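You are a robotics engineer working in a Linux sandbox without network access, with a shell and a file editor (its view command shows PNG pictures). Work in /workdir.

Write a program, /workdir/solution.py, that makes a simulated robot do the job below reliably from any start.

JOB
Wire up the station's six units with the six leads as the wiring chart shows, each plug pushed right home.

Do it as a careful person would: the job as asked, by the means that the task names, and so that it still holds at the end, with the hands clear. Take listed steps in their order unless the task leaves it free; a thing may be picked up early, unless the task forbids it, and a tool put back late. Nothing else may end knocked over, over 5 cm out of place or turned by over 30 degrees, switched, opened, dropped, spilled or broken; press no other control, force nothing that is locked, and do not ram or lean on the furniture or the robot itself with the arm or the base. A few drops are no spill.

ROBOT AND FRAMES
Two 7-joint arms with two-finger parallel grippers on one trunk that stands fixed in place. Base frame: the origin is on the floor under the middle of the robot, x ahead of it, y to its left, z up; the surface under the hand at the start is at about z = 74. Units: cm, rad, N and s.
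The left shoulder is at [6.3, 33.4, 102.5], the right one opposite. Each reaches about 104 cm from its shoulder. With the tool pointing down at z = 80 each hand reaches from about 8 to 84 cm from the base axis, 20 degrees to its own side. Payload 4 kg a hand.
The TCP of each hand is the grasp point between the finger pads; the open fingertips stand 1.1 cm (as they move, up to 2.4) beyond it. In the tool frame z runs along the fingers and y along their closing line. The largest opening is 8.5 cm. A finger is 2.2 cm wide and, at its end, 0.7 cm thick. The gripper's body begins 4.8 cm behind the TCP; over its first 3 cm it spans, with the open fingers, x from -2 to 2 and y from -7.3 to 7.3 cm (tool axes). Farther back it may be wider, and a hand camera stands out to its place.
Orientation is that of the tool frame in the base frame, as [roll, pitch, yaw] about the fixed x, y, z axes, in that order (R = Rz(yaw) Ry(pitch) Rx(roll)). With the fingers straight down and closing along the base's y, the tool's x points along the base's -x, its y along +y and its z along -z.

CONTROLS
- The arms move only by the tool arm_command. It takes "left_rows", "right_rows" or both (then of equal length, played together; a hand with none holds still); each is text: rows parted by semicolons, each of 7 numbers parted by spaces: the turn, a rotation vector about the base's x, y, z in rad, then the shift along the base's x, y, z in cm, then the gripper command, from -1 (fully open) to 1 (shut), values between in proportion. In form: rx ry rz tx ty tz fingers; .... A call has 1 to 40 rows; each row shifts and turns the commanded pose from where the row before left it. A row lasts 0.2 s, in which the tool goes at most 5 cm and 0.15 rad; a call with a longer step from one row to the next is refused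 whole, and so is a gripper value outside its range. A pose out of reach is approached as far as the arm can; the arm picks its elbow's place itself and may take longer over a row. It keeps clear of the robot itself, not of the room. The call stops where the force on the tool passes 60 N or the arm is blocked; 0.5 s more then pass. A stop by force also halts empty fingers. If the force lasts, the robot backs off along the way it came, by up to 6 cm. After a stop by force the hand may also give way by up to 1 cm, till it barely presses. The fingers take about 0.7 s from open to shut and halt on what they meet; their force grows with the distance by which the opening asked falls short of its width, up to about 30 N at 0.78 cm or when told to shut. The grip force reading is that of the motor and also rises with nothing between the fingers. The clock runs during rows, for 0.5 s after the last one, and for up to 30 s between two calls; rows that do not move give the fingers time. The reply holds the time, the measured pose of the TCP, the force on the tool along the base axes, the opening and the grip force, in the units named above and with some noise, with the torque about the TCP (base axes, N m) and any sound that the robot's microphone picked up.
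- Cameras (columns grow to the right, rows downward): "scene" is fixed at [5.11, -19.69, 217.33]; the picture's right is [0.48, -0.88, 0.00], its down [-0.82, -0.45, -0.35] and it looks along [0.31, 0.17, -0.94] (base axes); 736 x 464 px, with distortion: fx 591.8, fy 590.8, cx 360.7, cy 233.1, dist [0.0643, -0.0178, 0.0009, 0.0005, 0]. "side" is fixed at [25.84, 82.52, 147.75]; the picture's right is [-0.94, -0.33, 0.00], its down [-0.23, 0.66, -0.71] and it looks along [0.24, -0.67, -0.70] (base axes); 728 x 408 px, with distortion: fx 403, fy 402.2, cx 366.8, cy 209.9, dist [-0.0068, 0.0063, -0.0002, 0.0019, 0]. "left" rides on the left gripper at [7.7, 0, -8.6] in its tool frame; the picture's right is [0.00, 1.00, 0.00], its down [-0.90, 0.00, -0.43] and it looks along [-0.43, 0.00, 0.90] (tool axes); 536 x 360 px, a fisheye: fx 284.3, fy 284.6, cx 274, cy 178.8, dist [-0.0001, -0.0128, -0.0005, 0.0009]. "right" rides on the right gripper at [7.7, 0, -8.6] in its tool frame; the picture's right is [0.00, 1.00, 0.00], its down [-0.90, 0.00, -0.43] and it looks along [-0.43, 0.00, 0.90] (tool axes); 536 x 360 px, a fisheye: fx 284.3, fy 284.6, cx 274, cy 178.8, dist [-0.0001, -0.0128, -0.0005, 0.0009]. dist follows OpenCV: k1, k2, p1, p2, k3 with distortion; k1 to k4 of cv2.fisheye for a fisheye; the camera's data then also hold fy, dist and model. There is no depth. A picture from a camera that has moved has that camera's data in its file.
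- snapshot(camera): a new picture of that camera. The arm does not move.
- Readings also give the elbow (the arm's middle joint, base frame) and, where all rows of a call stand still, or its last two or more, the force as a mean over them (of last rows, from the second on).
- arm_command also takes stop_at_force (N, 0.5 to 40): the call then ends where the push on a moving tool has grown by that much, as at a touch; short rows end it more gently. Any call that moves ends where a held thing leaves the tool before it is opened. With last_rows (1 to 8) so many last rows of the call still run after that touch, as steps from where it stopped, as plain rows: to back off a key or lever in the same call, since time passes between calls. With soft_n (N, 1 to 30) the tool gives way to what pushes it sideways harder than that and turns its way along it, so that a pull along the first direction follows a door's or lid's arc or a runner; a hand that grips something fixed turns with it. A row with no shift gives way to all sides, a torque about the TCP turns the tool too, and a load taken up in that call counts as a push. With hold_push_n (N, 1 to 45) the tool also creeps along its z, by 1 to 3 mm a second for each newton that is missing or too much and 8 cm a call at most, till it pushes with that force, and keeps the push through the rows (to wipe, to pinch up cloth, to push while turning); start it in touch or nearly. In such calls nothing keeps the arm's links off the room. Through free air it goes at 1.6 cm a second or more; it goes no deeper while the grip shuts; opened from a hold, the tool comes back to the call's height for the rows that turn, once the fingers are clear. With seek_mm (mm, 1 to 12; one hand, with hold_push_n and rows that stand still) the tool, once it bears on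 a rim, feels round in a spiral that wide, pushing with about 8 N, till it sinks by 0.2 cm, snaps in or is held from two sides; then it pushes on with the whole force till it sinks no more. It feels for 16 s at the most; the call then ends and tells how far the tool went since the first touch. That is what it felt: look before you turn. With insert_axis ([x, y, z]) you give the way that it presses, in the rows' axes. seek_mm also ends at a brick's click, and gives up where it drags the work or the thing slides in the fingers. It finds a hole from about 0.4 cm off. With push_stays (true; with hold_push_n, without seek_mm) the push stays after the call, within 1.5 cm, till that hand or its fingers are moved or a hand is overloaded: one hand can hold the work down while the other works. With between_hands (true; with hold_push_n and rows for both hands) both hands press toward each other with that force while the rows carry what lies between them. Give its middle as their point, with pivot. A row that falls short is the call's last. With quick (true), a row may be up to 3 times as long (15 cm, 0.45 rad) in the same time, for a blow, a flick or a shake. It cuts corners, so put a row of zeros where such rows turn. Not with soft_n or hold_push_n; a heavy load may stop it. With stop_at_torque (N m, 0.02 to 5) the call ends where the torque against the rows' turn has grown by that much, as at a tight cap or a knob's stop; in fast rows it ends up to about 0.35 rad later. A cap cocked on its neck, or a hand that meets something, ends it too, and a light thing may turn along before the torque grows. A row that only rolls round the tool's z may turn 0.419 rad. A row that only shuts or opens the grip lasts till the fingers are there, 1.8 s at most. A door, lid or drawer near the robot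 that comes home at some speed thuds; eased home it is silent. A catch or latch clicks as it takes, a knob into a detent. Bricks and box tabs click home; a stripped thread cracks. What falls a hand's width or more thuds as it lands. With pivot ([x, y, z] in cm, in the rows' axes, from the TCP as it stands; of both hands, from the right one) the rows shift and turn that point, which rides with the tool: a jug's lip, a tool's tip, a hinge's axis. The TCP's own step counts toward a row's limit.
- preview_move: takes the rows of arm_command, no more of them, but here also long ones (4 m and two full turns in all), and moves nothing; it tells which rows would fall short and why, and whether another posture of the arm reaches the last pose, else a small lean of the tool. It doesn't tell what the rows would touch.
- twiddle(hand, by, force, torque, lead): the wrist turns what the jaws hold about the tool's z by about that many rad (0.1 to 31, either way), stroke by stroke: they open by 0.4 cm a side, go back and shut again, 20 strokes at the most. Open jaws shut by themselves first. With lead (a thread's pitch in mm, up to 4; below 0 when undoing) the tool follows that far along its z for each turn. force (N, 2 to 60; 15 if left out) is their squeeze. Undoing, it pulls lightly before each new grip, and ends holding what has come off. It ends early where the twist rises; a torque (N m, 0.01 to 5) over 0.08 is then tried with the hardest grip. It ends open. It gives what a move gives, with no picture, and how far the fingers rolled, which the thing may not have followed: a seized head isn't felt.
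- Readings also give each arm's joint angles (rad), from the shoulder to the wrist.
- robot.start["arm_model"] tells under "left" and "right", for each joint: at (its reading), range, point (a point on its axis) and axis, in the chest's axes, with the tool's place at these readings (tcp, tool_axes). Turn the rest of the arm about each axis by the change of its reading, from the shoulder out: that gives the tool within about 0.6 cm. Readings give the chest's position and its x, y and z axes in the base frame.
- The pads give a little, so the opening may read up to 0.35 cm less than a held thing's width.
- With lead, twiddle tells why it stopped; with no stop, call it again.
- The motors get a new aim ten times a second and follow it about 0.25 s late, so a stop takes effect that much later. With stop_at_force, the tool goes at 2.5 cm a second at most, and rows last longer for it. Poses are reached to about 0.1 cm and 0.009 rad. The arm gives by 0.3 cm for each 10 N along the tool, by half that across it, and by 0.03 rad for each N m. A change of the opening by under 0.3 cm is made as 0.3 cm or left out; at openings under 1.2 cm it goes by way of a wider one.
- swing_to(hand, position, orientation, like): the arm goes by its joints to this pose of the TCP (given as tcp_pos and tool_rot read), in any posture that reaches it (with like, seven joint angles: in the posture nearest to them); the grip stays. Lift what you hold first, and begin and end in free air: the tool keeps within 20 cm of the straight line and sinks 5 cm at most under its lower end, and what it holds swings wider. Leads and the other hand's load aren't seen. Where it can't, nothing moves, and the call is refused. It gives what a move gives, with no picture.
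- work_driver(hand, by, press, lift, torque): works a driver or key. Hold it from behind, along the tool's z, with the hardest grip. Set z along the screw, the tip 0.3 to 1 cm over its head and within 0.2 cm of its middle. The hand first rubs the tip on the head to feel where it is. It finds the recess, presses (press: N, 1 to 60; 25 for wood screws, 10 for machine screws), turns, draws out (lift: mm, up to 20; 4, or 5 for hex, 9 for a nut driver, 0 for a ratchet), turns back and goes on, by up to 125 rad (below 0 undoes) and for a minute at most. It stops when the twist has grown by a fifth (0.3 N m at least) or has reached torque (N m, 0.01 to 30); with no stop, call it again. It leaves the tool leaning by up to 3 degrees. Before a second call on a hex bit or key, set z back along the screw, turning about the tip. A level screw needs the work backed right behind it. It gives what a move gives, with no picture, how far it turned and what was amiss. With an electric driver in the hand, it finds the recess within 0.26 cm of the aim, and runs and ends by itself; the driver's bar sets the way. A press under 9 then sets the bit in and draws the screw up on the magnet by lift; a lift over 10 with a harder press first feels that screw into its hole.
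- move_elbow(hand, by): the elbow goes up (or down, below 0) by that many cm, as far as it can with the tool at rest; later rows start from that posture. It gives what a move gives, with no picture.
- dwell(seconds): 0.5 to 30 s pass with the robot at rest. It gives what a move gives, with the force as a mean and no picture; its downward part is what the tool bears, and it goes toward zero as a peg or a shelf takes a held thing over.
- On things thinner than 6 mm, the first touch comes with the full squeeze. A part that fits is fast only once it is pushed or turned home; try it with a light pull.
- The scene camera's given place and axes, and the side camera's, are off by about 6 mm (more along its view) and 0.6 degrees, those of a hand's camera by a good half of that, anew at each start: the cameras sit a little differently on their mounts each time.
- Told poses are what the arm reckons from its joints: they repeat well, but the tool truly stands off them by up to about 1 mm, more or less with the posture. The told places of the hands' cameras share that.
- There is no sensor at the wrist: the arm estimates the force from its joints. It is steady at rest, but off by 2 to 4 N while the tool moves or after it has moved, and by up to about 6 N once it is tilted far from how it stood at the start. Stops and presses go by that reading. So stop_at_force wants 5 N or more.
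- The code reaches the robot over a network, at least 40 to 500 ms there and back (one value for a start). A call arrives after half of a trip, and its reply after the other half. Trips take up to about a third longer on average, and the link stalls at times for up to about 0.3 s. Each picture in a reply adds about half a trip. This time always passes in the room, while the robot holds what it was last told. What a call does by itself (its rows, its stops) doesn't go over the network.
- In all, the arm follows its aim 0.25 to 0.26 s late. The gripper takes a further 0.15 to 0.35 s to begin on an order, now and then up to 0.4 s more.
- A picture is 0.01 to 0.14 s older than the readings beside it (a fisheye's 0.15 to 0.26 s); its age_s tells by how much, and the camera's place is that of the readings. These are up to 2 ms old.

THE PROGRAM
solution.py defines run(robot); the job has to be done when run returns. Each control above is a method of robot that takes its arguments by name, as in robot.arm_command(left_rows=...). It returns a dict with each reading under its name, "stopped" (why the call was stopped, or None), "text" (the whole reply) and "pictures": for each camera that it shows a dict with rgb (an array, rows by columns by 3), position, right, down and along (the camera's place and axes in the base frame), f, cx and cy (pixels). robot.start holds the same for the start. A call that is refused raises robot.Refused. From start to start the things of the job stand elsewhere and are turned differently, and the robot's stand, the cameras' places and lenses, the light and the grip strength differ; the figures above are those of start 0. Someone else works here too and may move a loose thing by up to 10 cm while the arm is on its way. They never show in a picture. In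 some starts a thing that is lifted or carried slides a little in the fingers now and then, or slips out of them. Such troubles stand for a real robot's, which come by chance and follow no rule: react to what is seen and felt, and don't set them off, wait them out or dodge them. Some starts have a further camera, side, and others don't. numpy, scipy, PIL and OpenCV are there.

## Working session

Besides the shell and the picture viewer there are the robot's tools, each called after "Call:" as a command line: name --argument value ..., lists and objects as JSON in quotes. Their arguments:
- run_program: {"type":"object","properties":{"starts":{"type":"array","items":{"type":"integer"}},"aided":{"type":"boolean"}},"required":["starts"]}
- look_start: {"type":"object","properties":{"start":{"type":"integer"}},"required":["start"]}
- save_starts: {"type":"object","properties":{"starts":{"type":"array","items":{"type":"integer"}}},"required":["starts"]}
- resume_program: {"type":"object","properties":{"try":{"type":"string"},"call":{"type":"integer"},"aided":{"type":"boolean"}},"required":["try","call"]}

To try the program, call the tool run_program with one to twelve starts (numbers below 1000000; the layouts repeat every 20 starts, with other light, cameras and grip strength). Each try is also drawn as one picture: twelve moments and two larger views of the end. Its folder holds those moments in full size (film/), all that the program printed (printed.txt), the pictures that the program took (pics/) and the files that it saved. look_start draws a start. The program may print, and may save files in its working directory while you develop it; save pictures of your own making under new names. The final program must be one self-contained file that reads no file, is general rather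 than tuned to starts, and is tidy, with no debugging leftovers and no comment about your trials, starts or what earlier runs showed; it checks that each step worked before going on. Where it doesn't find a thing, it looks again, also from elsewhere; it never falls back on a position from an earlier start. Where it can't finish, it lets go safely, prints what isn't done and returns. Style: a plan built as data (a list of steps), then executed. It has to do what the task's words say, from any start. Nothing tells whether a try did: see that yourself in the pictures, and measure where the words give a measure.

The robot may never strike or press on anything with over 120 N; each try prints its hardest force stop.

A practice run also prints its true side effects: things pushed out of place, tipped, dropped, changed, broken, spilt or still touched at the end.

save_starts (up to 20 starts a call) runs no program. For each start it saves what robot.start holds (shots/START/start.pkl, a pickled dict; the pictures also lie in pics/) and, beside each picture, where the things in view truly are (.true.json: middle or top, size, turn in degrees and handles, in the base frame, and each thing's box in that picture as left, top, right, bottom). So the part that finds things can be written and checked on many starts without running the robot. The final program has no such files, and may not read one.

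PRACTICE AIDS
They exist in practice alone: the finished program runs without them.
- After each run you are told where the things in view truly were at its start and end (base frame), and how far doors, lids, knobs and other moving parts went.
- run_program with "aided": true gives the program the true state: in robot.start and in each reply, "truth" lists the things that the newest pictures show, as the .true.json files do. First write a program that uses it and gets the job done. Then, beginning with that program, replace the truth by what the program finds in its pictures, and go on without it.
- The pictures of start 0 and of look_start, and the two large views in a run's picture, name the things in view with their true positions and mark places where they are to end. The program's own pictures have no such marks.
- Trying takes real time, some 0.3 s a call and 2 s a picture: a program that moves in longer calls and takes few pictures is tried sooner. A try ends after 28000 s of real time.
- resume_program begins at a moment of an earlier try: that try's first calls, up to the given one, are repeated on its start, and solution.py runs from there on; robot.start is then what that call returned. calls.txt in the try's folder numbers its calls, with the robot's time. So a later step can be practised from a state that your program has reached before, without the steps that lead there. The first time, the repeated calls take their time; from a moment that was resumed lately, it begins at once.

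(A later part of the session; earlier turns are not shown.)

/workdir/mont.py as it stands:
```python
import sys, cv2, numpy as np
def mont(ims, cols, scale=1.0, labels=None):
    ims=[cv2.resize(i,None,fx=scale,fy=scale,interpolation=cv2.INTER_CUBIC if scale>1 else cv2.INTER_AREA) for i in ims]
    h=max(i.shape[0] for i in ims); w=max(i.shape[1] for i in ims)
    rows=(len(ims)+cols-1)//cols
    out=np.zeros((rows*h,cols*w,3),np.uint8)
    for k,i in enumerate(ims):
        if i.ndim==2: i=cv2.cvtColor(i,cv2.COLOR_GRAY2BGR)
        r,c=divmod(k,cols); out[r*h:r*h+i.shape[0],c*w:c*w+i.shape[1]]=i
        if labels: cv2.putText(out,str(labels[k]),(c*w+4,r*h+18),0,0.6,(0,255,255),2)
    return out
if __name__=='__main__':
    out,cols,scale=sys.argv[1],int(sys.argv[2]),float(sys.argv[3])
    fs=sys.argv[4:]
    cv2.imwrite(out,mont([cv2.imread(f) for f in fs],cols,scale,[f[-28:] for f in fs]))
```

```bash
cd /workdir && sed -n '425,452p;652,664p;1338,1362p' runs/036_start231/trace.txt | sed 's/ T \[[^]]*\]//' | cut -c1-420
```

```text
t=582.7 left n=1 d=[0.0, 0.0, 0.0, 0.0, 0.0, 0.0] o=0.00  -> [54.54, 15.82, 76.78] [-2.89, 0.0, -0.776] F [0.7, 0.5, -1.1] w 0.76 gf 24.5 J [0.6, 0.8, 0.1, 1.7, -2.9, -0.6, -3.1] []
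   picture p089_left_shut.pkl
  width 0.76
t=584.4 left n=4 d=[-0.0, -0.0, -0.0, 0.0, 0.0, 1.6] o=0.00 {'stop_at_force': 7} -> [54.56, 15.78, 78.38] [-2.892, 0.0, -0.776] F [0.5, 2.0, -1.9] w 0.76 gf 24.8 J [0.6, 0.8, 0.1, 1.7, -2.9, -0.6, -3.1] []
t=585.2 left n=1 d=[0.0, 0.0, -0.0, 0.0, 0.0, -0.0] o=0.00 {'stop_at_force': 7} -> [54.56, 15.78, 78.37] [-2.892, 0.0, -0.776] F [0.4, 2.1, -1.8] w 0.76 gf 24.9 J [0.6, 0.8, 0.1, 1.7, -2.9, -0.6, -3.1] []
  spot [-18.3  32.9   2.6] yaw 2.01 span 26.3 swerve 0.0 refused 0
t=588.5 left n=7 d=[0.0, 0.0, 0.0, 0.0, 0.0, 6.22] o=0.00 {'stop_at_force': 7} -> [54.51, 15.77, 84.68] [-2.892, 0.0, -0.776] F [-0.2, 0.4, -2.7] w 0.76 gf 24.9 J [0.5, 0.7, 0.1, 1.7, -2.9, -0.8, -3.0] []
t=591.2 left n=10 d=[-0.67, 0.94, -0.32, -1.16, 0.53, 0.0] o=0.00 {'stop_at_force': 7} -> [53.41, 16.33, 84.61] [2.241, 0.002, -1.134] F [-0.7, 0.2, -2.6] w 0.76 gf 25.2 J [-0.1, 1.4, -0.7, 0.6, -3.1, -2.0, -2.4] []
   picture p090_left_tow.pkl
t=595.2 left n=16 d=[-0.0, -0.0, -0.0, -0.0, -0.0, -7.8] o=0.00 {'stop_at_force': 7} -> [53.38, 16.27, 76.74] [2.241, 0.004, -1.136] F [-0.4, 0.8, -1.4] w 0.76 gf 25.0 J [-0.1, 1.5, -1.0, 0.6, -2.8, -1.9, -2.4] []
t=596.5 left n=1 d=[0.0, 0.0, 0.0, 0.0, 0.0, 0.0] o=1.60  -> [53.4, 16.28, 76.77] [2.241, 0.004, -1.136] F [-0.2, 0.9, -1.1] w 1.60 gf 0.0 J [-0.1, 1.5, -1.0, 0.6, -2.8, -1.9, -2.4] []
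t=597.9 left n=4 d=[0.0, 0.0, 0.0, 2.13, 0.99, 1.86] o=1.60  -> [55.44, 17.26, 78.67] [2.241, 0.004, -1.136] F [-0.1, 0.0, -0.9] w 1.60 gf 0.0 J [-0.1, 1.5, -1.0, 0.4, -2.8, -2.0, -2.4] []
t=599.4 left n=3 d=[0.0, 0.0, 0.0, 0.0, 0.0, 11.3] o=1.60  -> [55.42, 17.32, 83.17] [2.244, 0.002, -1.133] F [-0.2, -0.8, -1.4] w 1.60 gf 0.0 J [-0.0, 1.4, -0.7, 0.5, -3.1, -2.1, -2.3] ['left hand out of reach, approached as far as the arm can: row 2 (row 2: joint 5, 6 at its end (1 is at the shoulder); short by 2.8 cm and 0.0 rad)']
t=600.7 left n=18 d=[-0.61, -0.86, -1.83, 1.46, -9.89, 17.83] o=8.50  -> [55.35, 17.24, 83.59] [2.255, -0.019, -1.17] F [-1.3, -0.4, -0.5] w 8.48 gf 0.1 J [-0.0, 1.4, -0.7, 0.5, -3.0, -2.1, -2.3] ['left hand out of reach, approached as far as the arm can: row 1 (row 1: joint 5, 6 at its end (1 is at the shoulder); short by 0.8 cm and 0.087 rad)']
t=600.7 right n=18 d=[-0.0, 0.05, 0.0, 17.01, 11.43, -3.0] o=8.50  -> [42.86, -50.08, 103.51] [-3.138, -0.007, -3.14] F [0.8, -0.3, -0.9] w 8.52 gf 0.0 J [-1.2, 0.5, -1.2, 1.6, -2.7, -1.4, -0.0] ['left hand out of reach, approached as far as the arm can: row 1 (row 1: joint 5, 6 at its end (1 is at the shoulder); short by 0.8 cm and 0.087 rad)']
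t=609.6 left n=9 d=[0.0, 0.05, 0.0, 10.83, -25.49, -6.94] o=8.50  -> [56.75, 7.41, 100.99] [3.14, -0.049, -3.137] F [1.1, 0.8, -2.4] w 8.48 gf 0.1 J [0.1, 0.8, -0.9, 0.9, -2.6, -1.6, -0.8] []
t=609.6 right n=9 d=[-0.0, -0.0, 0.0, 0.0, 0.0, -0.0] o=8.50  -> [42.85, -50.09, 103.52] [-3.136, -0.007, -3.14] F [0.1, -2.5, 0.0] w 8.52 gf 0.1 J [-1.2, 0.5, -1.2, 1.6, -2.7, -1.4, -0.0] []
   picture p091_left_survey.pkl
   picture p092_right_survey.pkl
## white [([-20.2, 33.7], 1.9, 0.89)]
t=612.8 left n=7 d=[-0.0, 0.1, -0.0, -0.17, 9.71, -11.97] o=8.50  -> [56.63, 17.22, 89.1] [3.141, -0.148, -3.138] F [-0.4, 1.2, -2.0] w 8.48 gf 0.0 J [-0.1, 0.9, -0.9, 1.2, -2.5, -1.4, -0.7] []
t=612.8 right n=7 d=[0.0, -0.05, -0.0, -17.01, -11.43, 3.0] o=8.50  -> [25.84, -61.57, 106.53] [3.14, 0.04, 3.142] F [-0.7, -0.5, 0.8] w 8.52 gf 0.1 J [-2.1, 0.4, -1.4, 1.7, -2.8, -1.4, 0.6] []
   picture p093_left_over.pkl
t=614.6 left n=4 d=[0.0, -0.15, -0.0, -6.7, 8.87, -0.96] o=8.50  -> [49.94, 25.99, 88.13] [3.138, 0.002, -3.138] F [0.4, 2.7, -2.6] w 8.48 gf 0.2 J [-0.4, 0.7, -1.0, 1.7, -2.5, -1.0, -0.8] []
t=614.6 right n=4 d=[0.0, 0.0, -0.0, 0.0, -0.0, 0.0] o=8.50  -> [25.83, -61.57, 106.53] [3.14, 0.038, 3.142] F [-0.9, -0.4, -0.8] w 8.52 gf 0.1 J [-2.1, 0.4, -1.4, 1.7, -2.8, -1.4, 0.6] []
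   picture p094_left_aside.pkl
  fit 0.73 0.75 
  body left ('SWITCH', '3') cost 0.00 lean 0.0 open 2.9
t=895.5 left n=11 d=[-0.56, 0.89, -0.91, -1.27, 0.89, -0.0] o=0.00 {'stop_at_force': 7} -> [53.83, 16.88, 85.52] [2.407, -0.244, -1.667] F [-0.5, -0.9, -1.2] w 0.64 gf 24.0 J [0.0, 1.3, -0.8, 0.6, -2.8, -2.0, -1.9] []
   picture p132_left_tow.pkl
t=899.5 left n=16 d=[-0.0, -0.0, -0.0, 0.0, -0.0, -7.8] o=0.00 {'stop_at_force': 7} -> [53.79, 16.83, 77.68] [2.407, -0.244, -1.669] F [-1.3, -2.0, -1.3] w 0.64 gf 24.0 J [0.0, 1.4, -0.8, 0.6, -2.8, -1.9, -1.8] []
t=900.8 left n=1 d=[0.0, 0.0, 0.0, 0.0, 0.0, 0.0] o=1.60  -> [53.8, 16.81, 77.67] [2.407, -0.244, -1.669] F [-1.7, -1.8, -1.0] w 1.60 gf 0.0 J [0.0, 1.4, -0.8, 0.6, -2.8, -1.9, -1.8] []
t=903.4 left n=3 d=[0.0, 0.0, 0.0, 2.07, 0.33, 2.15] o=1.60  -> [55.88, 17.18, 79.83] [2.407, -0.244, -1.669] F [0.3, -0.2, -1.7] w 1.60 gf 0.0 J [0.1, 1.4, -0.4, 0.4, -3.1, -2.1, -1.7] []
t=905.0 left n=3 d=[0.0, 0.0, 0.0, 0.0, 0.0, 10.11] o=1.60  -> [55.78, 17.22, 79.94] [2.407, -0.244, -1.669] F [-1.4, 1.2, -0.5] w 1.60 gf 0.1 J [0.1, 1.4, -0.4, 0.4, -3.1, -2.0, -1.7] ['left hand out of reach, approached as far as the arm can: row 1 (row 1: joint 5, 6 at its end (1 is at the shoulder); short by 3.3 cm and 0.0 rad)']
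t=908.3 left n=13 d=[-0.45, -0.67, -1.29, 1.1, -9.79, 21.06] o=8.50  -> [56.78, 7.39, 100.96] [3.138, -0.054, -3.138] F [0.2, 1.0, -1.4] w 8.52 gf 0.0 J [0.1, 0.8, -0.9, 0.9, -2.6, -1.6, -0.8] []
t=908.3 right n=13 d=[-0.0, 0.05, 0.0, 17.01, 11.43, -3.0] o=8.50  -> [42.85, -50.13, 103.54] [3.136, -0.012, 3.14] F [-0.3, 0.0, -0.8] w 8.52 gf 0.0 J [-1.2, 0.5, -1.1, 1.6, -2.7, -1.4, 0.0] []
   picture p133_left_survey.pkl
   picture p134_right_survey.pkl
## white [([-20.0, 33.9], 1.75, 0.9)]
t=911.5 left n=7 d=[-0.0, 0.1, 0.0, 0.08, 9.93, -11.97] o=8.50  -> [56.88, 17.32, 89.01] [-3.14, -0.15, -3.138] F [-0.2, 1.9, 0.2] w 8.52 gf 0.1 J [-0.1, 0.9, -0.9, 1.2, -2.5, -1.4, -0.7] []
t=911.5 right n=7 d=[0.0, -0.05, -0.0, -17.01, -11.43, 3.0] o=8.50  -> [25.82, -61.55, 106.57] [3.14, 0.042, -3.14] F [0.1, 1.4, -0.7] w 8.52 gf 0.1 J [-2.1, 0.3, -1.4, 1.7, -2.8, -1.4, 0.6] []
  width 0.72
t=1730.1 left n=4 d=[-0.0, -0.0, 0.0, 0.0, 0.0, 1.6] o=0.00 {'stop_at_force': 7} -> [50.89, 13.21, 78.46] [-2.897, -0.004, -0.902] F [-0.2, -0.2, -1.4] w 0.72 gf 25.1 J [0.6, 0.7, 0.1, 1.8, -2.8, -0.6, -3.0] []
t=1732.1 left n=7 d=[-0.0, -0.0, 0.0, 2.18, -2.74, -0.0] o=0.00 {'stop_at_force': 7} -> [53.0, 10.46, 78.44] [-2.897, -0.002, -0.902] F [-1.2, 1.3, -0.9] w 0.72 gf 24.5 J [0.6, 0.8, 0.1, 1.7, -2.9, -0.6, -3.0] []
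  spot [-19.2  32.6   2.6] yaw 2.05 span 26.4 swerve 0.0 refused 0
t=1735.5 left n=7 d=[0.0, 0.0, 0.0, 0.0, 0.0, 6.22] o=0.00 {'stop_at_force': 7} -> [53.01, 10.51, 84.66] [-2.897, -0.004, -0.902] F [0.4, 0.5, -1.7] w 0.72 gf 24.8 J [0.6, 0.7, 0.1, 1.6, -2.9, -0.8, -3.0] []
t=1738.4 left n=9 d=[-0.62, 0.97, -0.17, -0.57, 5.57, -0.0] o=0.00 {'stop_at_force': 7} -> [52.48, 16.08, 84.64] [2.238, -0.003, -1.093] F [-0.9, -1.4, 0.4] w 0.72 gf 24.4 J [-0.1, 1.3, -0.8, 0.7, -3.0, -1.9, -2.4] []
   picture p274_left_tow.pkl
t=1741.9 left n=16 d=[0.0, 0.0, 0.0, -0.0, 0.0, -7.8] o=0.00 {'stop_at_force': 7} -> [52.48, 16.09, 77.83] [2.24, 0.0, -1.094] F [-3.0, 0.3, 1.2] w 0.00 gf 19.8 J [-0.2, 1.5, -1.0, 0.7, -2.8, -1.8, -2.5] ['stopped in row 14 (left hand): the held thing left the tool; the commanded pose is now the measured one']
t=1743.1 left n=1 d=[0.0, 0.0, 0.0, 0.0, 0.0, 0.0] o=1.60  -> [52.48, 16.09, 77.82] [2.24, 0.0, -1.094] F [-3.0, 0.3, 1.1] w 1.60 gf 0.1 J [-0.2, 1.5, -1.0, 0.7, -2.8, -1.8, -2.5] []
t=1744.5 left n=4 d=[0.0, 0.0, 0.0, 2.09, 1.08, 1.86] o=1.60  -> [54.5, 17.19, 79.69] [2.241, -0.002, -1.094] F [-0.8, 0.4, -1.4] w 1.60 gf 0.0 J [-0.1, 1.5, -1.0, 0.6, -2.8, -1.9, -2.4] []
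t=1746.3 left n=3 d=[0.0, 0.0, 0.0, 0.0, 0.0, 10.27] o=1.60  -> [54.46, 17.25, 90.0] [2.243, -0.002, -1.093] F [-1.5, -1.9, -2.1] w 1.60 gf 0.1 J [-0.1, 1.3, -0.8, 0.6, -3.1, -2.0, -2.4] []
t=1747.8 left n=18 d=[-0.6, -0.88, -1.86, 2.31, -9.74, 11.03] o=8.50  -> [54.51, 17.2, 90.02] [2.241, -0.002, -1.094] F [-0.1, -2.1, -0.8] w 8.52 gf 0.1 J [-0.1, 1.3, -0.8, 0.6, -3.1, -2.1, -2.4] ['left hand out of reach, approached as far as the arm can: row 1 (row 1: joint 5, 6 at its end (1 is at the shoulder); short by 0.9 cm and 0.122 rad)']
t=1747.8 right n=18 d=[-0.0, 0.05, 0.0, 17.01, 11.43, -3.0] o=8.50  -> [42.84, -50.23, 103.59] [-3.138, -0.014, 3.137] F [-0.4, -0.9, 0.7] w 8.52 gf 0.0 J [-1.1, 0.4, -0.9, 1.6, -2.8, -1.4, 0.1] ['left hand out of reach, approached as far as the arm can: row 1 (row 1: joint 5, 6 at its end (1 is at the shoulder); short by 0.9 cm and 0.122 rad)']
t=1757.2 left n=9 d=[-0.0, 0.05, 0.0, 10.88, -25.58, -7.0] o=8.50  -> [56.94, 7.38, 101.01] [-3.14, -0.047, -3.138] F [0.9, 0.6, -0.3] w 8.52 gf 0.1 J [0.1, 0.8, -0.9, 0.9, -2.6, -1.6, -0.8] []
t=1757.2 right n=9 d=[0.0, 0.0, 0.0, 0.0, 0.0, -0.0] o=8.50  -> [42.87, -50.24, 103.58] [-3.138, -0.014, 3.137] F [0.7, 0.9, -0.8] w 8.52 gf 0.0 J [-1.1, 0.4, -0.9, 1.6, -2.8, -1.4, 0.1] []
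   picture p275_left_survey.pkl
   picture p276_right_survey.pkl
## white [([-23.3, 31.7], 2.25, 0.85)]
t=1760.4 left n=7 d=[-0.0, 0.1, 0.0, -3.25, 7.65, -11.97] o=8.50  -> [53.63, 15.02, 89.0] [-3.14, -0.148, -3.141] F [-0.2, 1.6, 0.2] w 8.52 gf 0.1 J [-0.1, 0.9, -0.9, 1.3, -2.6, -1.3, -0.8] []
t=1760.4 right n=7 d=[0.0, -0.05, -0.0, -17.01, -11.43, 3.0] o=8.50  -> [25.79, -61.67, 106.56] [-3.14, 0.042, 3.135] F [-0.4, -0.3, -0.3] w 8.52 gf 0.0 J [-1.8, 0.2, -0.9, 1.7, -3.0, -1.3, 0.9] []
   picture p277_left_over.pkl
t=1763.0 left n=4 d=[0.0, -0.15, 0.0, -6.48, -9.1, -0.96] o=8.50  -> [47.16, 5.98, 88.05] [-3.14, 0.005, -3.14] F [-0.1, 0.5, -1.4] w 8.52 gf 0.1 J [0.1, 0.8, -0.8, 1.6, -2.5, -1.1, -1.1] []
t=1763.0 right n=4 d=[-0.0, -0.0, -0.0, 0.0, -0.0, 0.0] o=8.50  -> [25.92, -61.65, 106.56] [-3.14, 0.04, 3.135] F [-1.6, 0.6, 1.1] w 8.52 gf 0.0 J [-1.8, 0.2, -0.9, 1.7, -3.0, -1.3, 0.9] []
   picture p278_left_aside.pkl
  fit 0.66 0.67 
```

```bash
cd /workdir; grep -c "out of reach" runs/0{24,25,26,27,28,32,36}_*/trace.txt | grep -v ":0"; cat /tmp/231.txt | head -120 | cut -c1-170; cat pv.py crop.py
```

```text
runs/025_start52/trace.txt:1
runs/027_start72/trace.txt:1
runs/032_start152/trace.txt:1
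runs/036_start231/trace.txt:6
===== runs/036_start231
station [ 71.18 -16.34 74. ] 0.59
000 001      t=35.3 left n=27 d F [0.3, 2.6, 0.6] w 1.44 ["row 20: the force "]
     t=36.8 left n=10 d F [-0.3, 2.1, 0.6] w 1.44 ["row 3: the force "]
     t=48.2 right n=27  F [0.4, -0.8, 1.3] w 1.48 ["row 19: the force "]
     t=49.4 right n=11  F [-0.2, 0.1, 0.3] w 1.48 ["row 3: the force "]
table [(73.92423233502271), (74.0042323350227)]
002 003 004 005 006 007 008 009 010 011 sockets [ 71.78 -16.52 73.97] 0.0028 13
012 013 #### room for yellow ['white']
## white [([-5.1, 29.4], 1.22, 0.81), ([-15.1, -1.6], -1.88, 0.86)]
014 015  fit 0.82 0.82
 cord left cost 3.48 open 1.9 [-6.6 26. 2.6] yaw 1.15
 down [0. 0.01 0.04]
016  width 0.52
 spot [-19.9 25.7 2.6] yaw 1.62 span 31.2 swerve 0.0 refused 0
017 018 019 #### room for yellow []
020 021 ## yellow [([-8.4, 41.2], 1.42, 0.82), ([-8.9, 9.5], -1.54, 0.8)]
022 023  fit 0.78 0.79
 body left ('CAMERA', 'NET') cost 0.00 lean 0.0 open 2.9
 down [ 0.02 -0.03 0. ]
024  width 1.52
025  seek True [0.1 0.05 0.06]
026  seated ('CAMERA', 'NET') 0.95 [0.18 0.01 0. ]
027 028 ## yellow [([-10.6, 13.7], -1.21, 0.84)]
029 030  fit 0.87 0.87
 body left ('SWITCH', '1') cost 0.42 lean 0.0 open 2.9
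 down [ 0.07 -0.04 -0.03]
031  width 1.52
032  seek True [ 0.29 -0.02 0.08]
033  seated ('SWITCH', '1') 0.94 [ 0.1 -0.01 0. ]
034 035 ## white [([-20.9, 30.0], 1.79, 0.85), ([-15.5, -2.5], -1.38, 0.86)]
 snag yellow 0.0 0.0 0.0
036 037 #### room for white []
038 039 ## white [([-20.9, 29.9], 1.8, 0.85), ([-15.5, -2.5], -1.39, 0.86)]
040 041  fit 0.71 0.80
 body left ('SWITCH', '3') cost 0.00 lean 0.0 open 2.9
 down [-0.09 0.01 0.05]
042  width 1.48
043  seek False [-0.55 -0.01 -0.93]
     t=243.2 left n=14  F [-1.9, 1.9, -0.5] w 1.48 ["row 13: the force "]
 push False [ 0.7 0. -1.67]
044  seek False [0.79 0.28 0.03]
     t=268.5 left n=14  F [-3.7, 2.4, -1.1] w 1.48 ["row 12: the force "]
 push False [0.9 0.19 0.03]
045  spot [-17. 29.6 2.8] yaw 1.67 span 32.1 swerve 0.0 refused 0
046      t=286.7 left n=16  F [-0.6, 1.7, 2.5] w 1.52 ["row 16: the force "]
     t=288.0 left n=2 d F [-0.9, 1.9, 0.3] w 1.52 ["row 2: the force "]
 SETBACK Setback('the plug does not go in')
047 048 ## white [([-16.4, 29.4], 1.51, 0.87), ([-15.8, -2.6], -1.59, 0.83)]
049 050  fit 0.69 0.73
 body left ('SWITCH', '3') cost 0.00 lean 0.0 open 2.9
 down [ 0.01 -0. -0.01]
051  width 1.52
052  seek False [-1. 0.23 -0.17]
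     t=346.0 left n=14  F [-3.9, 0.0, -0.8] w 1.48 ["row 14: the force "]
 push False [ 0.86 0.3 -1.05]
053  seek False [ 0.82 -0.28 0.7 ]
     t=373.0 left n=14  F [-3.0, 2.0, -2.4] w 1.48 ["row 14: the force "]
 push False [ 1. -0.42 0.65]
054  spot [-16. 27.9 2.6] yaw 1.52 span 31.2 swerve 0.0 refused 0
055      t=390.6 left n=16  F [0.7, 2.7, 3.1] w 1.52 ["row 16: the force "]
     t=391.9 left n=3 d F [1.6, 3.3, 2.6] w 1.52 ["row 3: the force "]
 SETBACK Setback('the plug does not go in')
056 057 ## white [([-15.3, 28.8], 1.36, 0.88), ([-16.2, -2.8], -1.52, 0.83)]
058 059  fit 0.68 0.74
 sleeve 0 3.6
 down [-0.05 0.06 -0.01]
060  width 0.64
 spot [-17.9 32.1 2.5] yaw 1.62 span 37.7 swerve 0.0 refused 0
061 062 063 ## white [([-18.2, 35.1], 1.68, 0.88), ([-16.3, 3.5], -1.59, 0.84)]
064 065  fit 0.74 0.76
 body right ('INTERFACE', 'NET') cost 0.00 lean 0.0 open 2.9
 down [ 0.03 0.1 -0.07]
066  width 1.52
067  seek True [0.32 0.1 0. ]
068  seated ('INTERFACE', 'NET') 0.93 [0.17 0.11 0. ]
069 070 ## white [([-20.4, 33.2], 2.49, 0.84)]
071 072  fit 0.82 0.85
 body left ('SWITCH', '3') cost 0.00 lean 0.0 open 2.9
 down [-0.07 0.06 0.01]
073  width 1.4
 SETBACK Setback('the plug does not lie flat')
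074 075 ## white [([-20.3, 33.2], 2.49, 0.84)]
076 077  fit 0.83 0.85
 sleeve 0 3.6
 down [-0.01 0.01 0.13]
078  width 0.76
 spot [-17.2 33.5 2.5] yaw 1.88 span 26.5 swerve 0.0 refused 0
079 080 081 ## white [([-18.8, 34.9], 2.35, 0.82)]
082 083  fit 0.83 0.85
 body left ('SWITCH', '3') cost 0.00 lean 0.0 open 2.9
 down [ 0.08 -0.04 0.01]
084  width 1.4
 SETBACK Setback('the plug does not lie flat')
085 086 ## white [([-18.7, 34.8], 2.33, 0.83)]
087 088  fit 0.84 0.86
 sleeve 1 3.6
 down [-0.02 -0.01 0. ]
089  width 0.76
 spot [-18.3 32.9 2.6] yaw 2.01 span 26.3 swerve 0.0 refused 0
090      t=599.4 left n=3 d F [-0.2, -0.8, -1.4] w 1.60 ['left hand out of reach, approached as far as the arm can: row 2 (row 2: joint 5, 6 at its end (1 is at the s
     t=600.7 left n=18  F [-1.3, -0.4, -0.5] w 8.48 ['left hand out of reach, approached as far as the arm can: row 1 (row 1: joint 5, 6 at its end (1 is at the s
     t=600.7 right n=18 F [0.8, -0.3, -0.9] w 8.52 ['left hand out of reach, approached as far as the arm can: row 1 (row 1: joint 5, 6 at its end (1 is at the s
091 092 ## white [([-20.2, 33.7], 1.9, 0.89)]
093 094  fit 0.73 0.75
 body left ('SWITCH', '3') cost 0.00 lean 0.0 open 2.9
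 down [-0.12 -0.01 0.02]
095  width 1.52
096  seek False [-0.92 -0.28 0.63]
     t=663.9 left n=14  F [-3.4, 1.3, -0.4] w 1.48 ["row 14: the force "]
 push False [ 0.9 -0.64 -0.28]
097  seek False [ 0.83 1.34 -0.26]
     t=689.7 left n=14  F [-6.1, 2.1, -0.2] w 1.52 ["row 9: the force "]
 push False [ 0.92 1.3 -0.21]
098  spot [-17.8 31. 2.6] yaw 1.87 span 22.4 swerve 0.0 refused 0
099      t=708.5 left n=16  F [1.5, 3.0, 2.5] w 1.52 ["row 16: the force "]
     t=709.8 left n=3 d F [1.6, 0.8, 2.8] w 1.52 ["row 3: the force "]
 SETBACK Setback('the plug does not go in')
100 101 ## white [([-19.2, 32.0], 2.18, 0.84)]
102 103  fit 0.82 0.84
import sys,pickle,cv2,glob
from mont import mont
out,cols,scale=sys.argv[1],int(sys.argv[2]),float(sys.argv[3])
fs=sys.argv[4:]
cv2.imwrite(out,mont([pickle.load(open(f,'rb'))['rgb'][::-1,::-1,::-1].copy() for f in fs],cols,scale,[f.split('/')[-1] for f in fs]))
# crop.py dir size n...: crops round the latest inspected plug, or the TCP for hand pictures
exec(open('sol.py').read())
import sys
d='runs/'+sys.argv[1]; R=int(sys.argv[2]); ims=[];names=[]
for n in map(int,sys.argv[3:]):
    f=glob.glob(d+'/p%03d_*.pkl'%n)[0]; v=load(f)
    if 'over' in f or 'aside' in f:
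        k=max(int(g[-6:-3]) for g in glob.glob(d+'/plug*.pk') if int(g[-6:-3])<=n+1); c=v.pixel(pickle.load(open(d+'/plug%03d.pk'%k,'rb'))[0][1])
    elif 'seated' in f: c=v.pixel(v.place-21*Z+3*X)
    else: c=v.pixel(v.p['tcp']+2*v.p['tool'][:,2])
    c=c.astype(int); im=np.pad(v.p['rgb'],((R,R),(R,R),(0,0)))[c[1]:c[1]+2*R,c[0]:c[0]+2*R]
    ims.append(im[::-1,::-1,::-1].copy()); names.append(f.split('/')[-1][:-4])
cv2.imwrite('v.png',mont(ims,5,140/R,names))
```

```bash
cd /workdir && cat src/e_plugs.py src/f_grasps.py
```

```text
# ---------------------------------------------------------------- finding plugs

# Hue (degrees) and strength of each lead's colour, as it differs from the table's.
HUES = {"yellow": (14, 1.2), "orange": (-5, 1.25), "red": (-21, 1.0), "green": (84, 0.48), "white": (-2, 0.44)}
HIDDEN, BARE = -2, -1
CELL = 0.2  # the spacing of points at which the table is looked at


class Layers:
    """For each lead, how much of each pixel it covers; and which pixels show the table top at all.

    With gloss, grey counts as black: seen from straight above, a black plug is mostly highlight.
    """

    def __init__(self, view, station, solids, gloss=False):
        image = cv2.GaussianBlur(view.image, (0, 0), 0.6)
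        light = image.sum(-1) / TABLE_COLOUR.sum()
        red, green, blue = np.moveaxis(image - light[..., None] * TABLE_COLOUR, -1, 0)
        warm, lush = red - blue, green - (red + blue) / 2
        hue, strength = np.degrees(np.arctan2(lush, warm)), np.hypot(warm, lush) / (light + 0.05)
        lit = light > 0.3
        bare = (strength < 0.12) & (light > 0.35)
        self.view, (self.open, inland) = view, open_view(view, station, solids, bare)
        cores = {"green": (hue > 50) & (hue < 130) & (strength > 0.27) & lit,
                 "yellow": (hue > 5) & (hue < 35) & (strength > 0.55) & lit,
                 "orange": (hue > -13) & (hue <= 5) & (strength > 0.55) & lit,
                 "red": (hue > -45) & (hue <= -13) & (strength > 0.55) & (light > 0.2)}
        plain = inland & ~ndimage.binary_dilation(np.any(list(cores.values()), 0), iterations=2)
        ground = cv2.GaussianBlur(np.where(bare, light, 0), (0, 0), 12) + 1e-3
        ground /= cv2.GaussianBlur(bare.astype(np.float32), (0, 0), 12) + 1e-3
        cores["white"] = (warm > 0.2 * ground) & (light > 1.08 * ground) & plain
        dark_line = light < 0.64 * np.minimum(cv2.morphologyEx(light, cv2.MORPH_CLOSE, np.ones((7, 7))), ground)
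        grey = gloss * (light < 0.9 * ground) * np.minimum(strength / 0.27, 1)
        cores["black"] = ((light < 0.52 * ground) & (strength > 0.08) | dark_line | (grey > 0.7)) & plain
        gaps = np.array([ndimage.distance_transform_edt(~ndimage.binary_opening(cores[colour], np.ones((1, 2))))
                         for colour in COLOURS])
        self.owner = np.where(gaps.min(0) <= 3.5, gaps.argmin(0), BARE)
        self.cover = {}
        for index, colour in enumerate(COLOURS):
            if colour == "black":
                cover = np.maximum((0.78 - light / ground) / 0.42, grey)
            else:
                angle, full = HUES[colour]
                cover = (warm * math.cos(math.radians(angle)) + lush * math.sin(math.radians(angle))) / (full * ground)
            self.cover[colour] = np.where(self.owner == index, np.clip(cover, 0, 1.2), 0).astype(np.float32)
        self.anything = np.max(list(self.cover.values()), 0)
        self.labels = np.where(self.open, np.where(self.anything > 0.3, self.owner, BARE), HIDDEN).astype(np.float32)

    def labels_at(self, points):
        """For each point the index of the lead that shows there, or BARE, or HIDDEN."""
        labels = self.view.sample(self.labels, points, HIDDEN, cv2.INTER_NEAREST)
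        return np.where(np.linalg.norm(points - self.view.place, axis=-1) < 50, labels, HIDDEN)


def leads_within(pictures, station, region):
    """For each lead, the points of the table that it covers within a region (a test for points)."""
    spots = grid(station.to_base([0, 0, CORD / 2]), *station.axes.T[:2],
                 np.arange(TABLE_EDGE + 2, -1.5, CELL), np.arange(-56, 56, CELL))
    seen = [np.where(region(spots), layers.labels_at(spots), HIDDEN) for layers in pictures]
    return {colour: max((spots[labels == index] for labels in seen), key=len) for index, colour in enumerate(COLOURS)}


def length_of(points):
    """How much cord it takes to cover these points of the table."""
    return len(points) * CELL ** 2 / CORD


def corners(low, high):
    return np.array([(x, y, z) for x in (low[0], high[0]) for y in (low[1], high[1]) for z in (low[2], high[2])])


def edge_points(box, count):
    """Points along the edges of a box that is given by its eight corners."""
    return np.concatenate([np.linspace(box[i], box[i | bit], count) for i in range(8) for bit in (1, 2, 4)
                           if not i & bit])


def unit_boxes():
    """The units and what stands on them, as (low, high) corners in the station's frame."""
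    boxes = []
    for unit in UNITS.values():
        boxes.append(((0, unit.y - unit.width / 2, 0), (unit.depth, unit.y + unit.width / 2, unit.height)))
        if unit.knob:
            boxes.append(((2.0, unit.y - 1.5, unit.height), (5.5, unit.y + 1.5, unit.height + unit.knob)))
    return np.array(boxes, float)


def fingertip(opening):
    """How far the fingertips stand beyond the TCP; they swing on a linkage."""
    return math.sqrt(5.72 ** 2 - (opening / 2 - 0.53) ** 2) - 3.27


def finger_boxes(opening):
    """The fingers and their linkage, as (low, high) corners in the tool's frame."""
    half, tip = opening / 2, fingertip(opening)
    one = [((-1.1, half, tip - 1.9), (1.1, half + 0.8, tip)),
           ((-1.1, half, tip - 3.8), (1.1, half + 1.4, tip - 1.9)),
           ((-1.95, half, tip - 6.0), (1.95, half + 1.6, tip - 3.8)),
           ((-1.4, half, tip - 6.0), (1.4, half + 3.2, tip - 4.3)),
           ((-1.4, half, tip - 4.3), (1.4, half + 2.4, tip - 3.5)),
           ((-1.95, 0.6, -7.5), (1.95, half + 1.6, tip - 6.0))]
    return np.array(one + [((a[0], -b[1], a[2]), (b[0], -a[1], b[2])) for a, b in one])


def tip_corners(opening):
    boxes = finger_boxes(opening)
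    return np.concatenate([corners(*boxes[0]), corners(*boxes[len(boxes) // 2])])


def hand_boxes(opening):
    """Fingers, knuckles, body and camera, as (low, high) corners in the tool's frame."""
    knuckles = max(6.0, opening / 2 + 3.1)
    return np.concatenate([finger_boxes(opening),
                           [((-1.95, -knuckles, -8.5), (1.95, knuckles, fingertip(opening) - 6.0)),
                            ((-3.8, -4.3, -14.0), (3.8, 4.3, -7.1)), ((4.0, -2.5, -12.0), (10.0, 2.5, -7.0))]])


def open_view(view, station, solids, bare):
    """The pixels that show the table or its rim, hidden by none of the solids; and those well inside the rim."""
    hidden = np.zeros(view.size[::-1], np.uint8)
    for solid in solids:
        points = edge_points(solid, 6)
        points = points[(points - view.place) @ view.axes[2] > 0]
        if len(points) > 2:
            cv2.fillConvexPoly(hidden, cv2.convexHull(view.pixel(points).round().astype(np.int32)), 1)
    pixels = np.stack(np.meshgrid(*map(np.arange, view.size)), -1)
    spots = station.to_own(view.on_level(pixels, station.origin[2]))[..., :2]
    shown = spots[..., 0] < np.where(abs(spots[..., 1]) < ROW_END, 0.0, 14.0)
    shown &= np.linalg.norm(pixels - view.centre, axis=-1) < 1.02 * view.focal[0]
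    shown &= ~ndimage.binary_dilation(hidden, iterations=2) & (pixels[..., 1] < view.size[1] - 25)
    table = ndimage.binary_opening(bare & shown, np.ones((3, 3)), iterations=4)
    if not table.any():
        raise Setback("the picture shows no table")
    coarse = spots[::4, ::4]
    beyond = outside_by(np.concatenate([spots[table][::7], [(5, ROW_END), (5, -ROW_END)]]), coarse.reshape(-1, 2))
    beyond = cv2.resize(beyond.reshape(coarse.shape[:2]), tuple(view.size))
    return shown & (beyond < 3.0), beyond < -0.4


class Plug(namedtuple("Plug", "colour place yaw pitch roll score")):
    """A plug's pose: the middle of its body, and where its nose points."""

    @property
    def kind(self):
        return KINDS[self.colour]

    @property
    def axes(self):
        return turn(Z, self.yaw) @ turn(Y, -self.pitch) @ turn(X, self.roll)


def plug_parts(kind):
    """The corners of a plug's body, sleeve and nose, in its own frame (x toward the nose)."""
    angles = np.arange(12) * math.tau / 12
    circle = np.stack([np.cos(angles), np.sin(angles)], 1) * 0.505
    section = circle if kind.round else np.array([(-0.5, -0.5), (-0.5, 0.5), (0.5, 0.5), (0.5, -0.5)])

    def prism(*slices):
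        return np.array([(x, y, z) for x, shape in slices for y, z in shape])

    half, body, nose = kind.length / 2, section * (kind.width, kind.height), section * kind.nose[1:]
    return (prism((-half, body), (half, body)), prism((-half, circle * 0.8), (-half - SLEEVE, circle * 0.6)),
            prism((half, nose), (half + kind.nose[0], nose)))


def outside_by(outline, pixels):
    """How far each pixel lies outside the convex hull of the outline's points (below 0: inside)."""
    hull = outline[cv2.convexHull(outline.astype(np.float32), returnPoints=False)[:, 0]]
    sides = np.roll(hull, -1, 0) - hull
    normals = np.stack([sides[:, 1], -sides[:, 0]], 1) / (np.linalg.norm(sides, axis=1, keepdims=True) + 1e-9)
    return (pixels @ normals.T - (hull * normals).sum(1)).max(1)


class Patch:
    """The pixels round a plug in one picture, to which its silhouette is fitted."""

    def __init__(self, layers, plug, margin):
        self.view, self.parts, self.white = layers.view, plug_parts(plug.kind), plug.colour == "white"
        outlines = self.outlines(plug)
        reach = margin * self.view.focal[0] / np.linalg.norm(plug.place - self.view.place) + 2
        every = np.concatenate(outlines)
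        low = np.clip(every.min(0) - reach, 0, self.view.size).astype(int)
        high = np.clip(every.max(0) + reach, 0, self.view.size).astype(int)
        pixels = np.stack(np.meshgrid(*map(np.arange, low, high)), -1).reshape(-1, 2)
        middle = self.view.pixel(plug.place)
        rear = self.view.pixel(plug.place - plug.axes[:, 0] * (plug.kind.length / 2 + SLEEVE - 0.2))
        pixels = pixels[(outside_by(every, pixels) < reach) & ((pixels - rear) @ (middle - rear) > 0)]
        owner = layers.owner[pixels[:, 1], pixels[:, 0]]
        foreign = (owner != COLOURS.index(plug.colour)) & (layers.anything[pixels[:, 1], pixels[:, 0]] > 0.25)
        usable = layers.open[pixels[:, 1], pixels[:, 0]] & ~foreign
        if self.white:
            usable &= (outside_by(outlines[2], pixels) > 1.5) | (outside_by(outlines[0], pixels) < 0.5)
        self.share = usable.mean() if len(usable) else 0.0
        self.pixels = pixels[usable]
        self.seen = layers.cover[plug.colour][self.pixels[:, 1], self.pixels[:, 0]]
        inner = self.seen[self.drawn(plug) > 0.9]
        self.level = np.percentile(inner, 60) if len(inner) > 5 else 0.0
        self.seen = np.clip(self.seen / max(self.level, 0.5) * 1.5 - 0.2, 0, 1)

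    def outlines(self, plug):
        axes = plug.axes
        return [self.view.pixel(plug.place + part @ axes.T) for part in self.parts]

    def drawn(self, plug):
        body, sleeve, _ = self.outlines(plug)
        gap = np.minimum(outside_by(body, self.pixels), outside_by(sleeve, self.pixels))
        return 0.5 - 0.5 * np.tanh(gap / 1.2)

    def overlap(self, plug):
        drawn = self.drawn(plug)
        return np.minimum(drawn, self.seen).sum() / (np.maximum(drawn, self.seen).sum() + 1e-6)


def fit_plug(plug, pictures, free=(0, 1, 3), margins=(0.9, 0.5)):
    """Moves a plug until its silhouette fits the pictures. free: which of x, y, z, yaw, pitch, roll may change."""
    free, slack = list(free), np.array([3.0, 3.0, 0.5, 1.0, 0.2, 0.3])[list(free)]
    first = np.array([*plug.place, plug.yaw, plug.pitch, plug.roll])

    def posed(change):
        pose = first.copy()
        pose[free] += change
        return plug._replace(place=pose[:3], yaw=wrap(pose[3]), pitch=pose[4], roll=pose[5])

    change, patches = np.zeros(len(free)), []
    for margin in margins:
        patches = [Patch(layers, posed(change), margin) for layers in pictures]
        patches = [patch for patch in patches if patch.share > 0.33 and len(patch.pixels) > 60]
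        if not patches:
            return plug._replace(score=0.0)

        def misfit(values):
            return np.concatenate([patch.drawn(posed(values)) - patch.seen for patch in patches] + [values / slack])

        change = least_squares(misfit, change, x_scale=slack, max_nfev=15, xtol=1e-3, ftol=1e-3).x
    return posed(change)._replace(score=min(patch.overlap(posed(change)) for patch in patches))


def cord_behind(layers, plug):
    """How surely a cord leaves the plug at its rear end (0 to 1)."""
    end = plug.place - ahead(plug.yaw) * (plug.kind.length / 2 + SLEEVE)
    fan = np.array([[end - ahead(plug.yaw + angle) * distance for angle in np.linspace(-0.9, 0.9, 25)]
                    for distance in (0.5, 1.0, 1.5, 2.0, 2.5)])
    return np.clip(2.5 * layers.view.sample(layers.cover[plug.colour], fan).max(1), 0, 1).mean()


def fit_either_way(plug, pictures, **options):
    """Fits a plug of which it is not known which end is its nose."""
    trials = [fit_plug(plug._replace(place=plug.place + 0.2 * ahead(way), yaw=way), pictures, **options)
              for way in (plug.yaw, wrap(plug.yaw + math.pi))]
    return max(trials, key=lambda trial: trial.score + 0.3 * max(cord_behind(layers, trial) for layers in pictures))


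def find_plugs(layers, station, colour):
    """The plugs of one lead that lie on the table in this picture, the clearest first."""
    kind, step = KINDS[colour], 0.15
    points = grid(station.to_base([0, 0, kind.height / 2]), station.axes[:, 0], station.axes[:, 1],
                  np.arange(-36, 14, step), np.arange(-70, 70, step))
    near = np.linalg.norm(points - layers.view.place, axis=-1) < 55
    cover = layers.view.sample(layers.cover[colour] * layers.open, points) * near
    smooth = cv2.GaussianBlur(np.minimum(cover, 0.8), (0, 0), 0.55 / step)
    peaks = np.argwhere((smooth == ndimage.maximum_filter(smooth, round(3 / step))) & (smooth > 0.3))
    found = []
    for i, j in sorted(peaks, key=lambda peak: -smooth[tuple(peak)])[:12]:
        window = np.s_[max(i - 16, 0):i + 17, max(j - 16, 0):j + 17]
        weights = np.maximum(smooth[window] - 0.7 * smooth[i, j], 0).ravel()
        spots = points[window].reshape(-1, 3)
        axis = np.linalg.eigh(np.cov(spots[:, :2].T, aweights=weights))[1][:, 1]
        middle, yaw = np.average(spots, 0, weights), math.atan2(axis[1], axis[0])
        best = fit_either_way(Plug(colour, middle, yaw, 0.0, 0.0, 0.0), [layers])
        if best.score > 0.6 and all(np.linalg.norm(best.place - other.place) > 1.5 for other in found):
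            found.append(best)
    return sorted(found, key=lambda plug: -plug.score)


# ---------------------------------------------------------------- planning grasps

@functools.lru_cache(maxsize=None)
def hand_points(opening):
    """Points on the hand's surface, in the tool's frame."""
    points = []
    for low, high in hand_boxes(opening):
        steps = [np.linspace(a, b, math.ceil((b - a) / 1.1) + 1) for a, b in zip(low, high)]
        box = np.stack(np.meshgrid(*steps), -1).reshape(-1, 3)
        points.append(box[((box == low) | (box == high)).any(1)])
    return np.concatenate(points)


def gap_to_boxes(points, boxes):
    """The least distance from the points to the boxes, or to the room under them."""
    points = points[points[:, 2] < boxes[:, 1, 2].max() + 1.0, None]
    beyond = np.maximum((boxes[:, 0] - points) * (1, 1, 0), points - boxes[:, 1])
    return np.linalg.norm(np.maximum(beyond, 0), axis=-1).min(initial=99.0)


def raised(pose, height):
    return pose[0] + height * Z, pose[1]


class Grasp(namedtuple("Grasp", "hand pose opening plug cost")):
    """A hand's pose at a plug, with the plug as it lies once the fingers have shut on it."""

    def carrying(self, place, axes):
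        """The hand's pose that brings the plug to this place and these axes."""
        rotation = axes @ self.plug.axes.T
        return place + rotation @ (self.pose[0] - self.plug.place), rotation @ self.pose[1]


def body_grasps(plug, table_z):
    """All ways to take a plug by its body from above, the best first."""
    kind, grasps = plug.kind, []
    for tilt, lean, height, back, slack in itertools.product(
            (0.1, 0.0, 0.2, 0.3), (0.0, 0.1, -0.1, 0.2, -0.2, 0.3, -0.3), (0.1, 0.45), (0.5, 0.9, 0.2), (1.4, 0.8)):
        rise = 0.0 if kind.round else kind.width / 2 * math.sin(abs(lean))
        held = plug._replace(place=plug.place + rise * Z, roll=plug.roll + lean)
        axes, opening = tool_axes(plug.yaw, tilt + plug.pitch, held.roll), kind.width + slack
        middle = plug.place - back * plug.axes[:, 0]
        tips = np.concatenate([tip_corners(opening), tip_corners(kind.width)])
        above = max((table_z + height - middle[2] - (tips @ axes[2]).min()) / -axes[2, 2],
                    fingertip(kind.width) - kind.height / 2)
        bite = fingertip(kind.width) - above - rise
        if bite > (0.12 if kind.round else 0.5 - kind.height / 2):
            cost = (2 * abs(tilt - 0.1) + (3 if kind.round else 5) * abs(lean) + abs(back - 0.5) + 0.5 * (1.4 - slack)
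                    + (4.0 if kind.round else 2.0) * max(0.35 - bite, 0.0))
            grasps.append(Grasp(None, (middle - above * axes[:, 2], axes), opening, held, cost))
    return sorted(grasps, key=lambda grasp: grasp.cost)


def sleeve_grasp(plug, lean, table_z):
    """A leaning grasp just behind a plug's body, by which it can be rolled."""
    axes, opening = tool_axes(plug.yaw, 0.0, lean), 1.6
    middle = plug.place - (plug.kind.length / 2 + 1.35) * ahead(plug.yaw)
    above = (table_z + 0.05 - middle[2] - (tip_corners(opening) @ axes[2]).min()) / -axes[2, 2]
    return Grasp(None, (middle - above * axes[:, 2], axes), opening, plug, 0.0)


def cord_grasps(plug, spots, table_z):
    """All ways to take a lead at the spots (place, direction, thickness), so as to move the plug."""
    grasps = []
    for (place, direction, thickness), way, skew, tilt in itertools.product(
            spots, (0, math.pi), (0.0, 0.4, -0.4, 0.8, -0.8), (0.0, 0.35)):
        yaw = wrap(direction + way + skew)
        axes, opening = tool_axes(yaw, tilt), (thickness + 1.1) / math.cos(skew) + 2.2 * abs(math.tan(skew))
        tcp = place - (fingertip(opening) * axes[:, 2] + (0.7 if tilt else 0.0) * axes[:, 0])
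        tcp[2] = table_z - 0.08 - (tip_corners(opening) @ axes[2]).min()
        distance = np.linalg.norm((place - plug.place)[:2])
        cost = (0.25 * abs(distance - 2.8) + 1.5 * abs(skew) + 2 * tilt + 0.2 * abs(yaw)
                + (0.5 if math.cos(yaw - plug.yaw) < 0 else 0.0))
        if abs(yaw) < 2.4:
            grasps.append(Grasp(None, (tcp, axes), opening, plug, cost))
    return grasps


class Clutter:
    """A map of the table round one lead: how far each spot is from this lead, from others, and from thick things.

    With two close pictures of the same place (stereo), a spot counts as taken only if both have the same lead at
    some height above it.
    """

    STEP = 0.15

    def __init__(self, pictures, station, plug, stereo):
        self.station, self.plug, reach = station, plug, 20 if stereo else 36
        self.corner = np.array([-34.0, station.to_own(plug.place)[1] - reach, 0.0])
        self.spots = grid(station.to_base(self.corner), station.axes[:, 0], station.axes[:, 1],
                          np.arange(0, 46, self.STEP), np.arange(0, 2 * reach, self.STEP))
        self.own, foreign = np.zeros((2, *self.spots.shape[:2]), bool)
        for height in (4.0, 3.5, 3.0, 2.5, 2.0, 1.5, 1.15, 0.85, 0.55, 0.25) if stereo else (0.3,):
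            labels = np.array([layers.labels_at(self.spots + height * Z) for layers in pictures])
            lead = labels.max(0)
            taken, unseen = lead > BARE, lead == HIDDEN
            if stereo:
                taken &= ((labels == lead) | (labels == HIDDEN) & (height < 1.0)).all(0)
            self.own |= taken & (lead == COLOURS.index(plug.colour))
            foreign |= taken & (lead != COLOURS.index(plug.colour))
        along, across, _ = np.moveaxis((self.spots - plug.place) @ turn(Z, plug.yaw), -1, 0)
        half = plug.kind.length / 2
        self.on_plug = (abs(across) < plug.kind.width / 2 + 0.4) & (along > -half - 0.3) & (along < half + 1.6)
        rest = foreign | self.own & ~self.on_plug
        thick = ndimage.binary_opening(rest, iterations=3)
        masks = {"foreign": foreign | unseen, "other": rest | unseen, "thick": thick | unseen,
                 "any": foreign | self.own | unseen}
        self.distance = {name: ndimage.distance_transform_edt(~np.pad(mask[1:-1, 1:-1], 1, constant_values=True))
                         * self.STEP for name, mask in masks.items()}

    def room(self, sort, points):
        """How far each point is from the nearest thing of that sort."""
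        cells = ((self.station.to_own(points) - self.corner)[..., :2] / self.STEP).round().astype(int)
        cells = np.clip(cells, 0, np.array(self.own.shape) - 1)
        return self.distance[sort][cells[..., 0], cells[..., 1]]

    def cord_spots(self, reach):
        """Places on the lead near the plug, each with the lead's direction and thickness there."""
        cells, spots = self.spots[self.own & ~self.on_plug], []
        distances = np.linalg.norm((cells - self.plug.place)[:, :2], axis=1)
        left = cells[np.argsort(distances)][:np.sum(distances < reach)]
        while len(left):
            middle = cells[np.linalg.norm(cells - left[0], axis=1) < 0.7].mean(0)
            near = cells[np.linalg.norm(cells - middle, axis=1) < 1.2]
            left = left[np.linalg.norm(left - left[0], axis=1) > 0.8]
            if len(near) > 20:
                spreads, axes = np.linalg.eigh(np.cov(near[:, :2].T))
                if spreads[1] > 3 * spreads[0] and spreads[1] > 0.25:
                    spots.append((middle, math.atan2(axes[1, 1], axes[0, 1]), math.sqrt(12 * spreads[0])))
        return spots


def finger_zones(grasp):
    """Points under the open fingertips, and points between them."""
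    place, axes = grasp.pose
    tip, along, half = place + fingertip(grasp.opening) * axes[:, 2], np.linspace(-1.1, 1.1, 12), grasp.opening / 2
    under = half + np.linspace(0, 0.75, 5)
    return (grid(tip, axes[:, 0], axes[:, 1], along, np.concatenate([under, -under])),
            grid(tip, axes[:, 0], axes[:, 1], along, np.linspace(-half, half, 21)))


def body_is_free(grasp, clutter):
    """Whether the fingers can shut on the plug's body and catch nothing else."""
    under, between = finger_zones(grasp)
    plug, kind = grasp.plug, grasp.plug.kind
    top = np.linspace(-0.4, 0.4, 17)[:, None] * kind.length * plug.axes[:, 0] + plug.place
    if clutter.room("foreign", top).min() == 0:
        return False
    if under[..., 2].min() > clutter.station.origin[2] + CORD:
        return min(clutter.room("thick", under).min(), clutter.room("thick", between).min()) > 0.1
    return clutter.room("other", under).min() > 0.2 and clutter.room("foreign", between).min() > 0


def crowding(grasp, clutter):
    """What it costs that a grasp on a cord comes down on something, or catches another lead too."""
    under, between = finger_zones(grasp)
    return (8 * max(0.45 - clutter.room("any", under).min(), 0) + 4 * (clutter.room("thick", under).min() == 0)
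            + 5 * (clutter.room("foreign", between).min() == 0))
```

```bash
cd /workdir && python3 crop.py 036_start231 50 14 15 16 40 41 42 43 44 45 49 50 51 52 53 54 58 59 71 72 73 93 94 95 96 97
```

```text
(no output)
```

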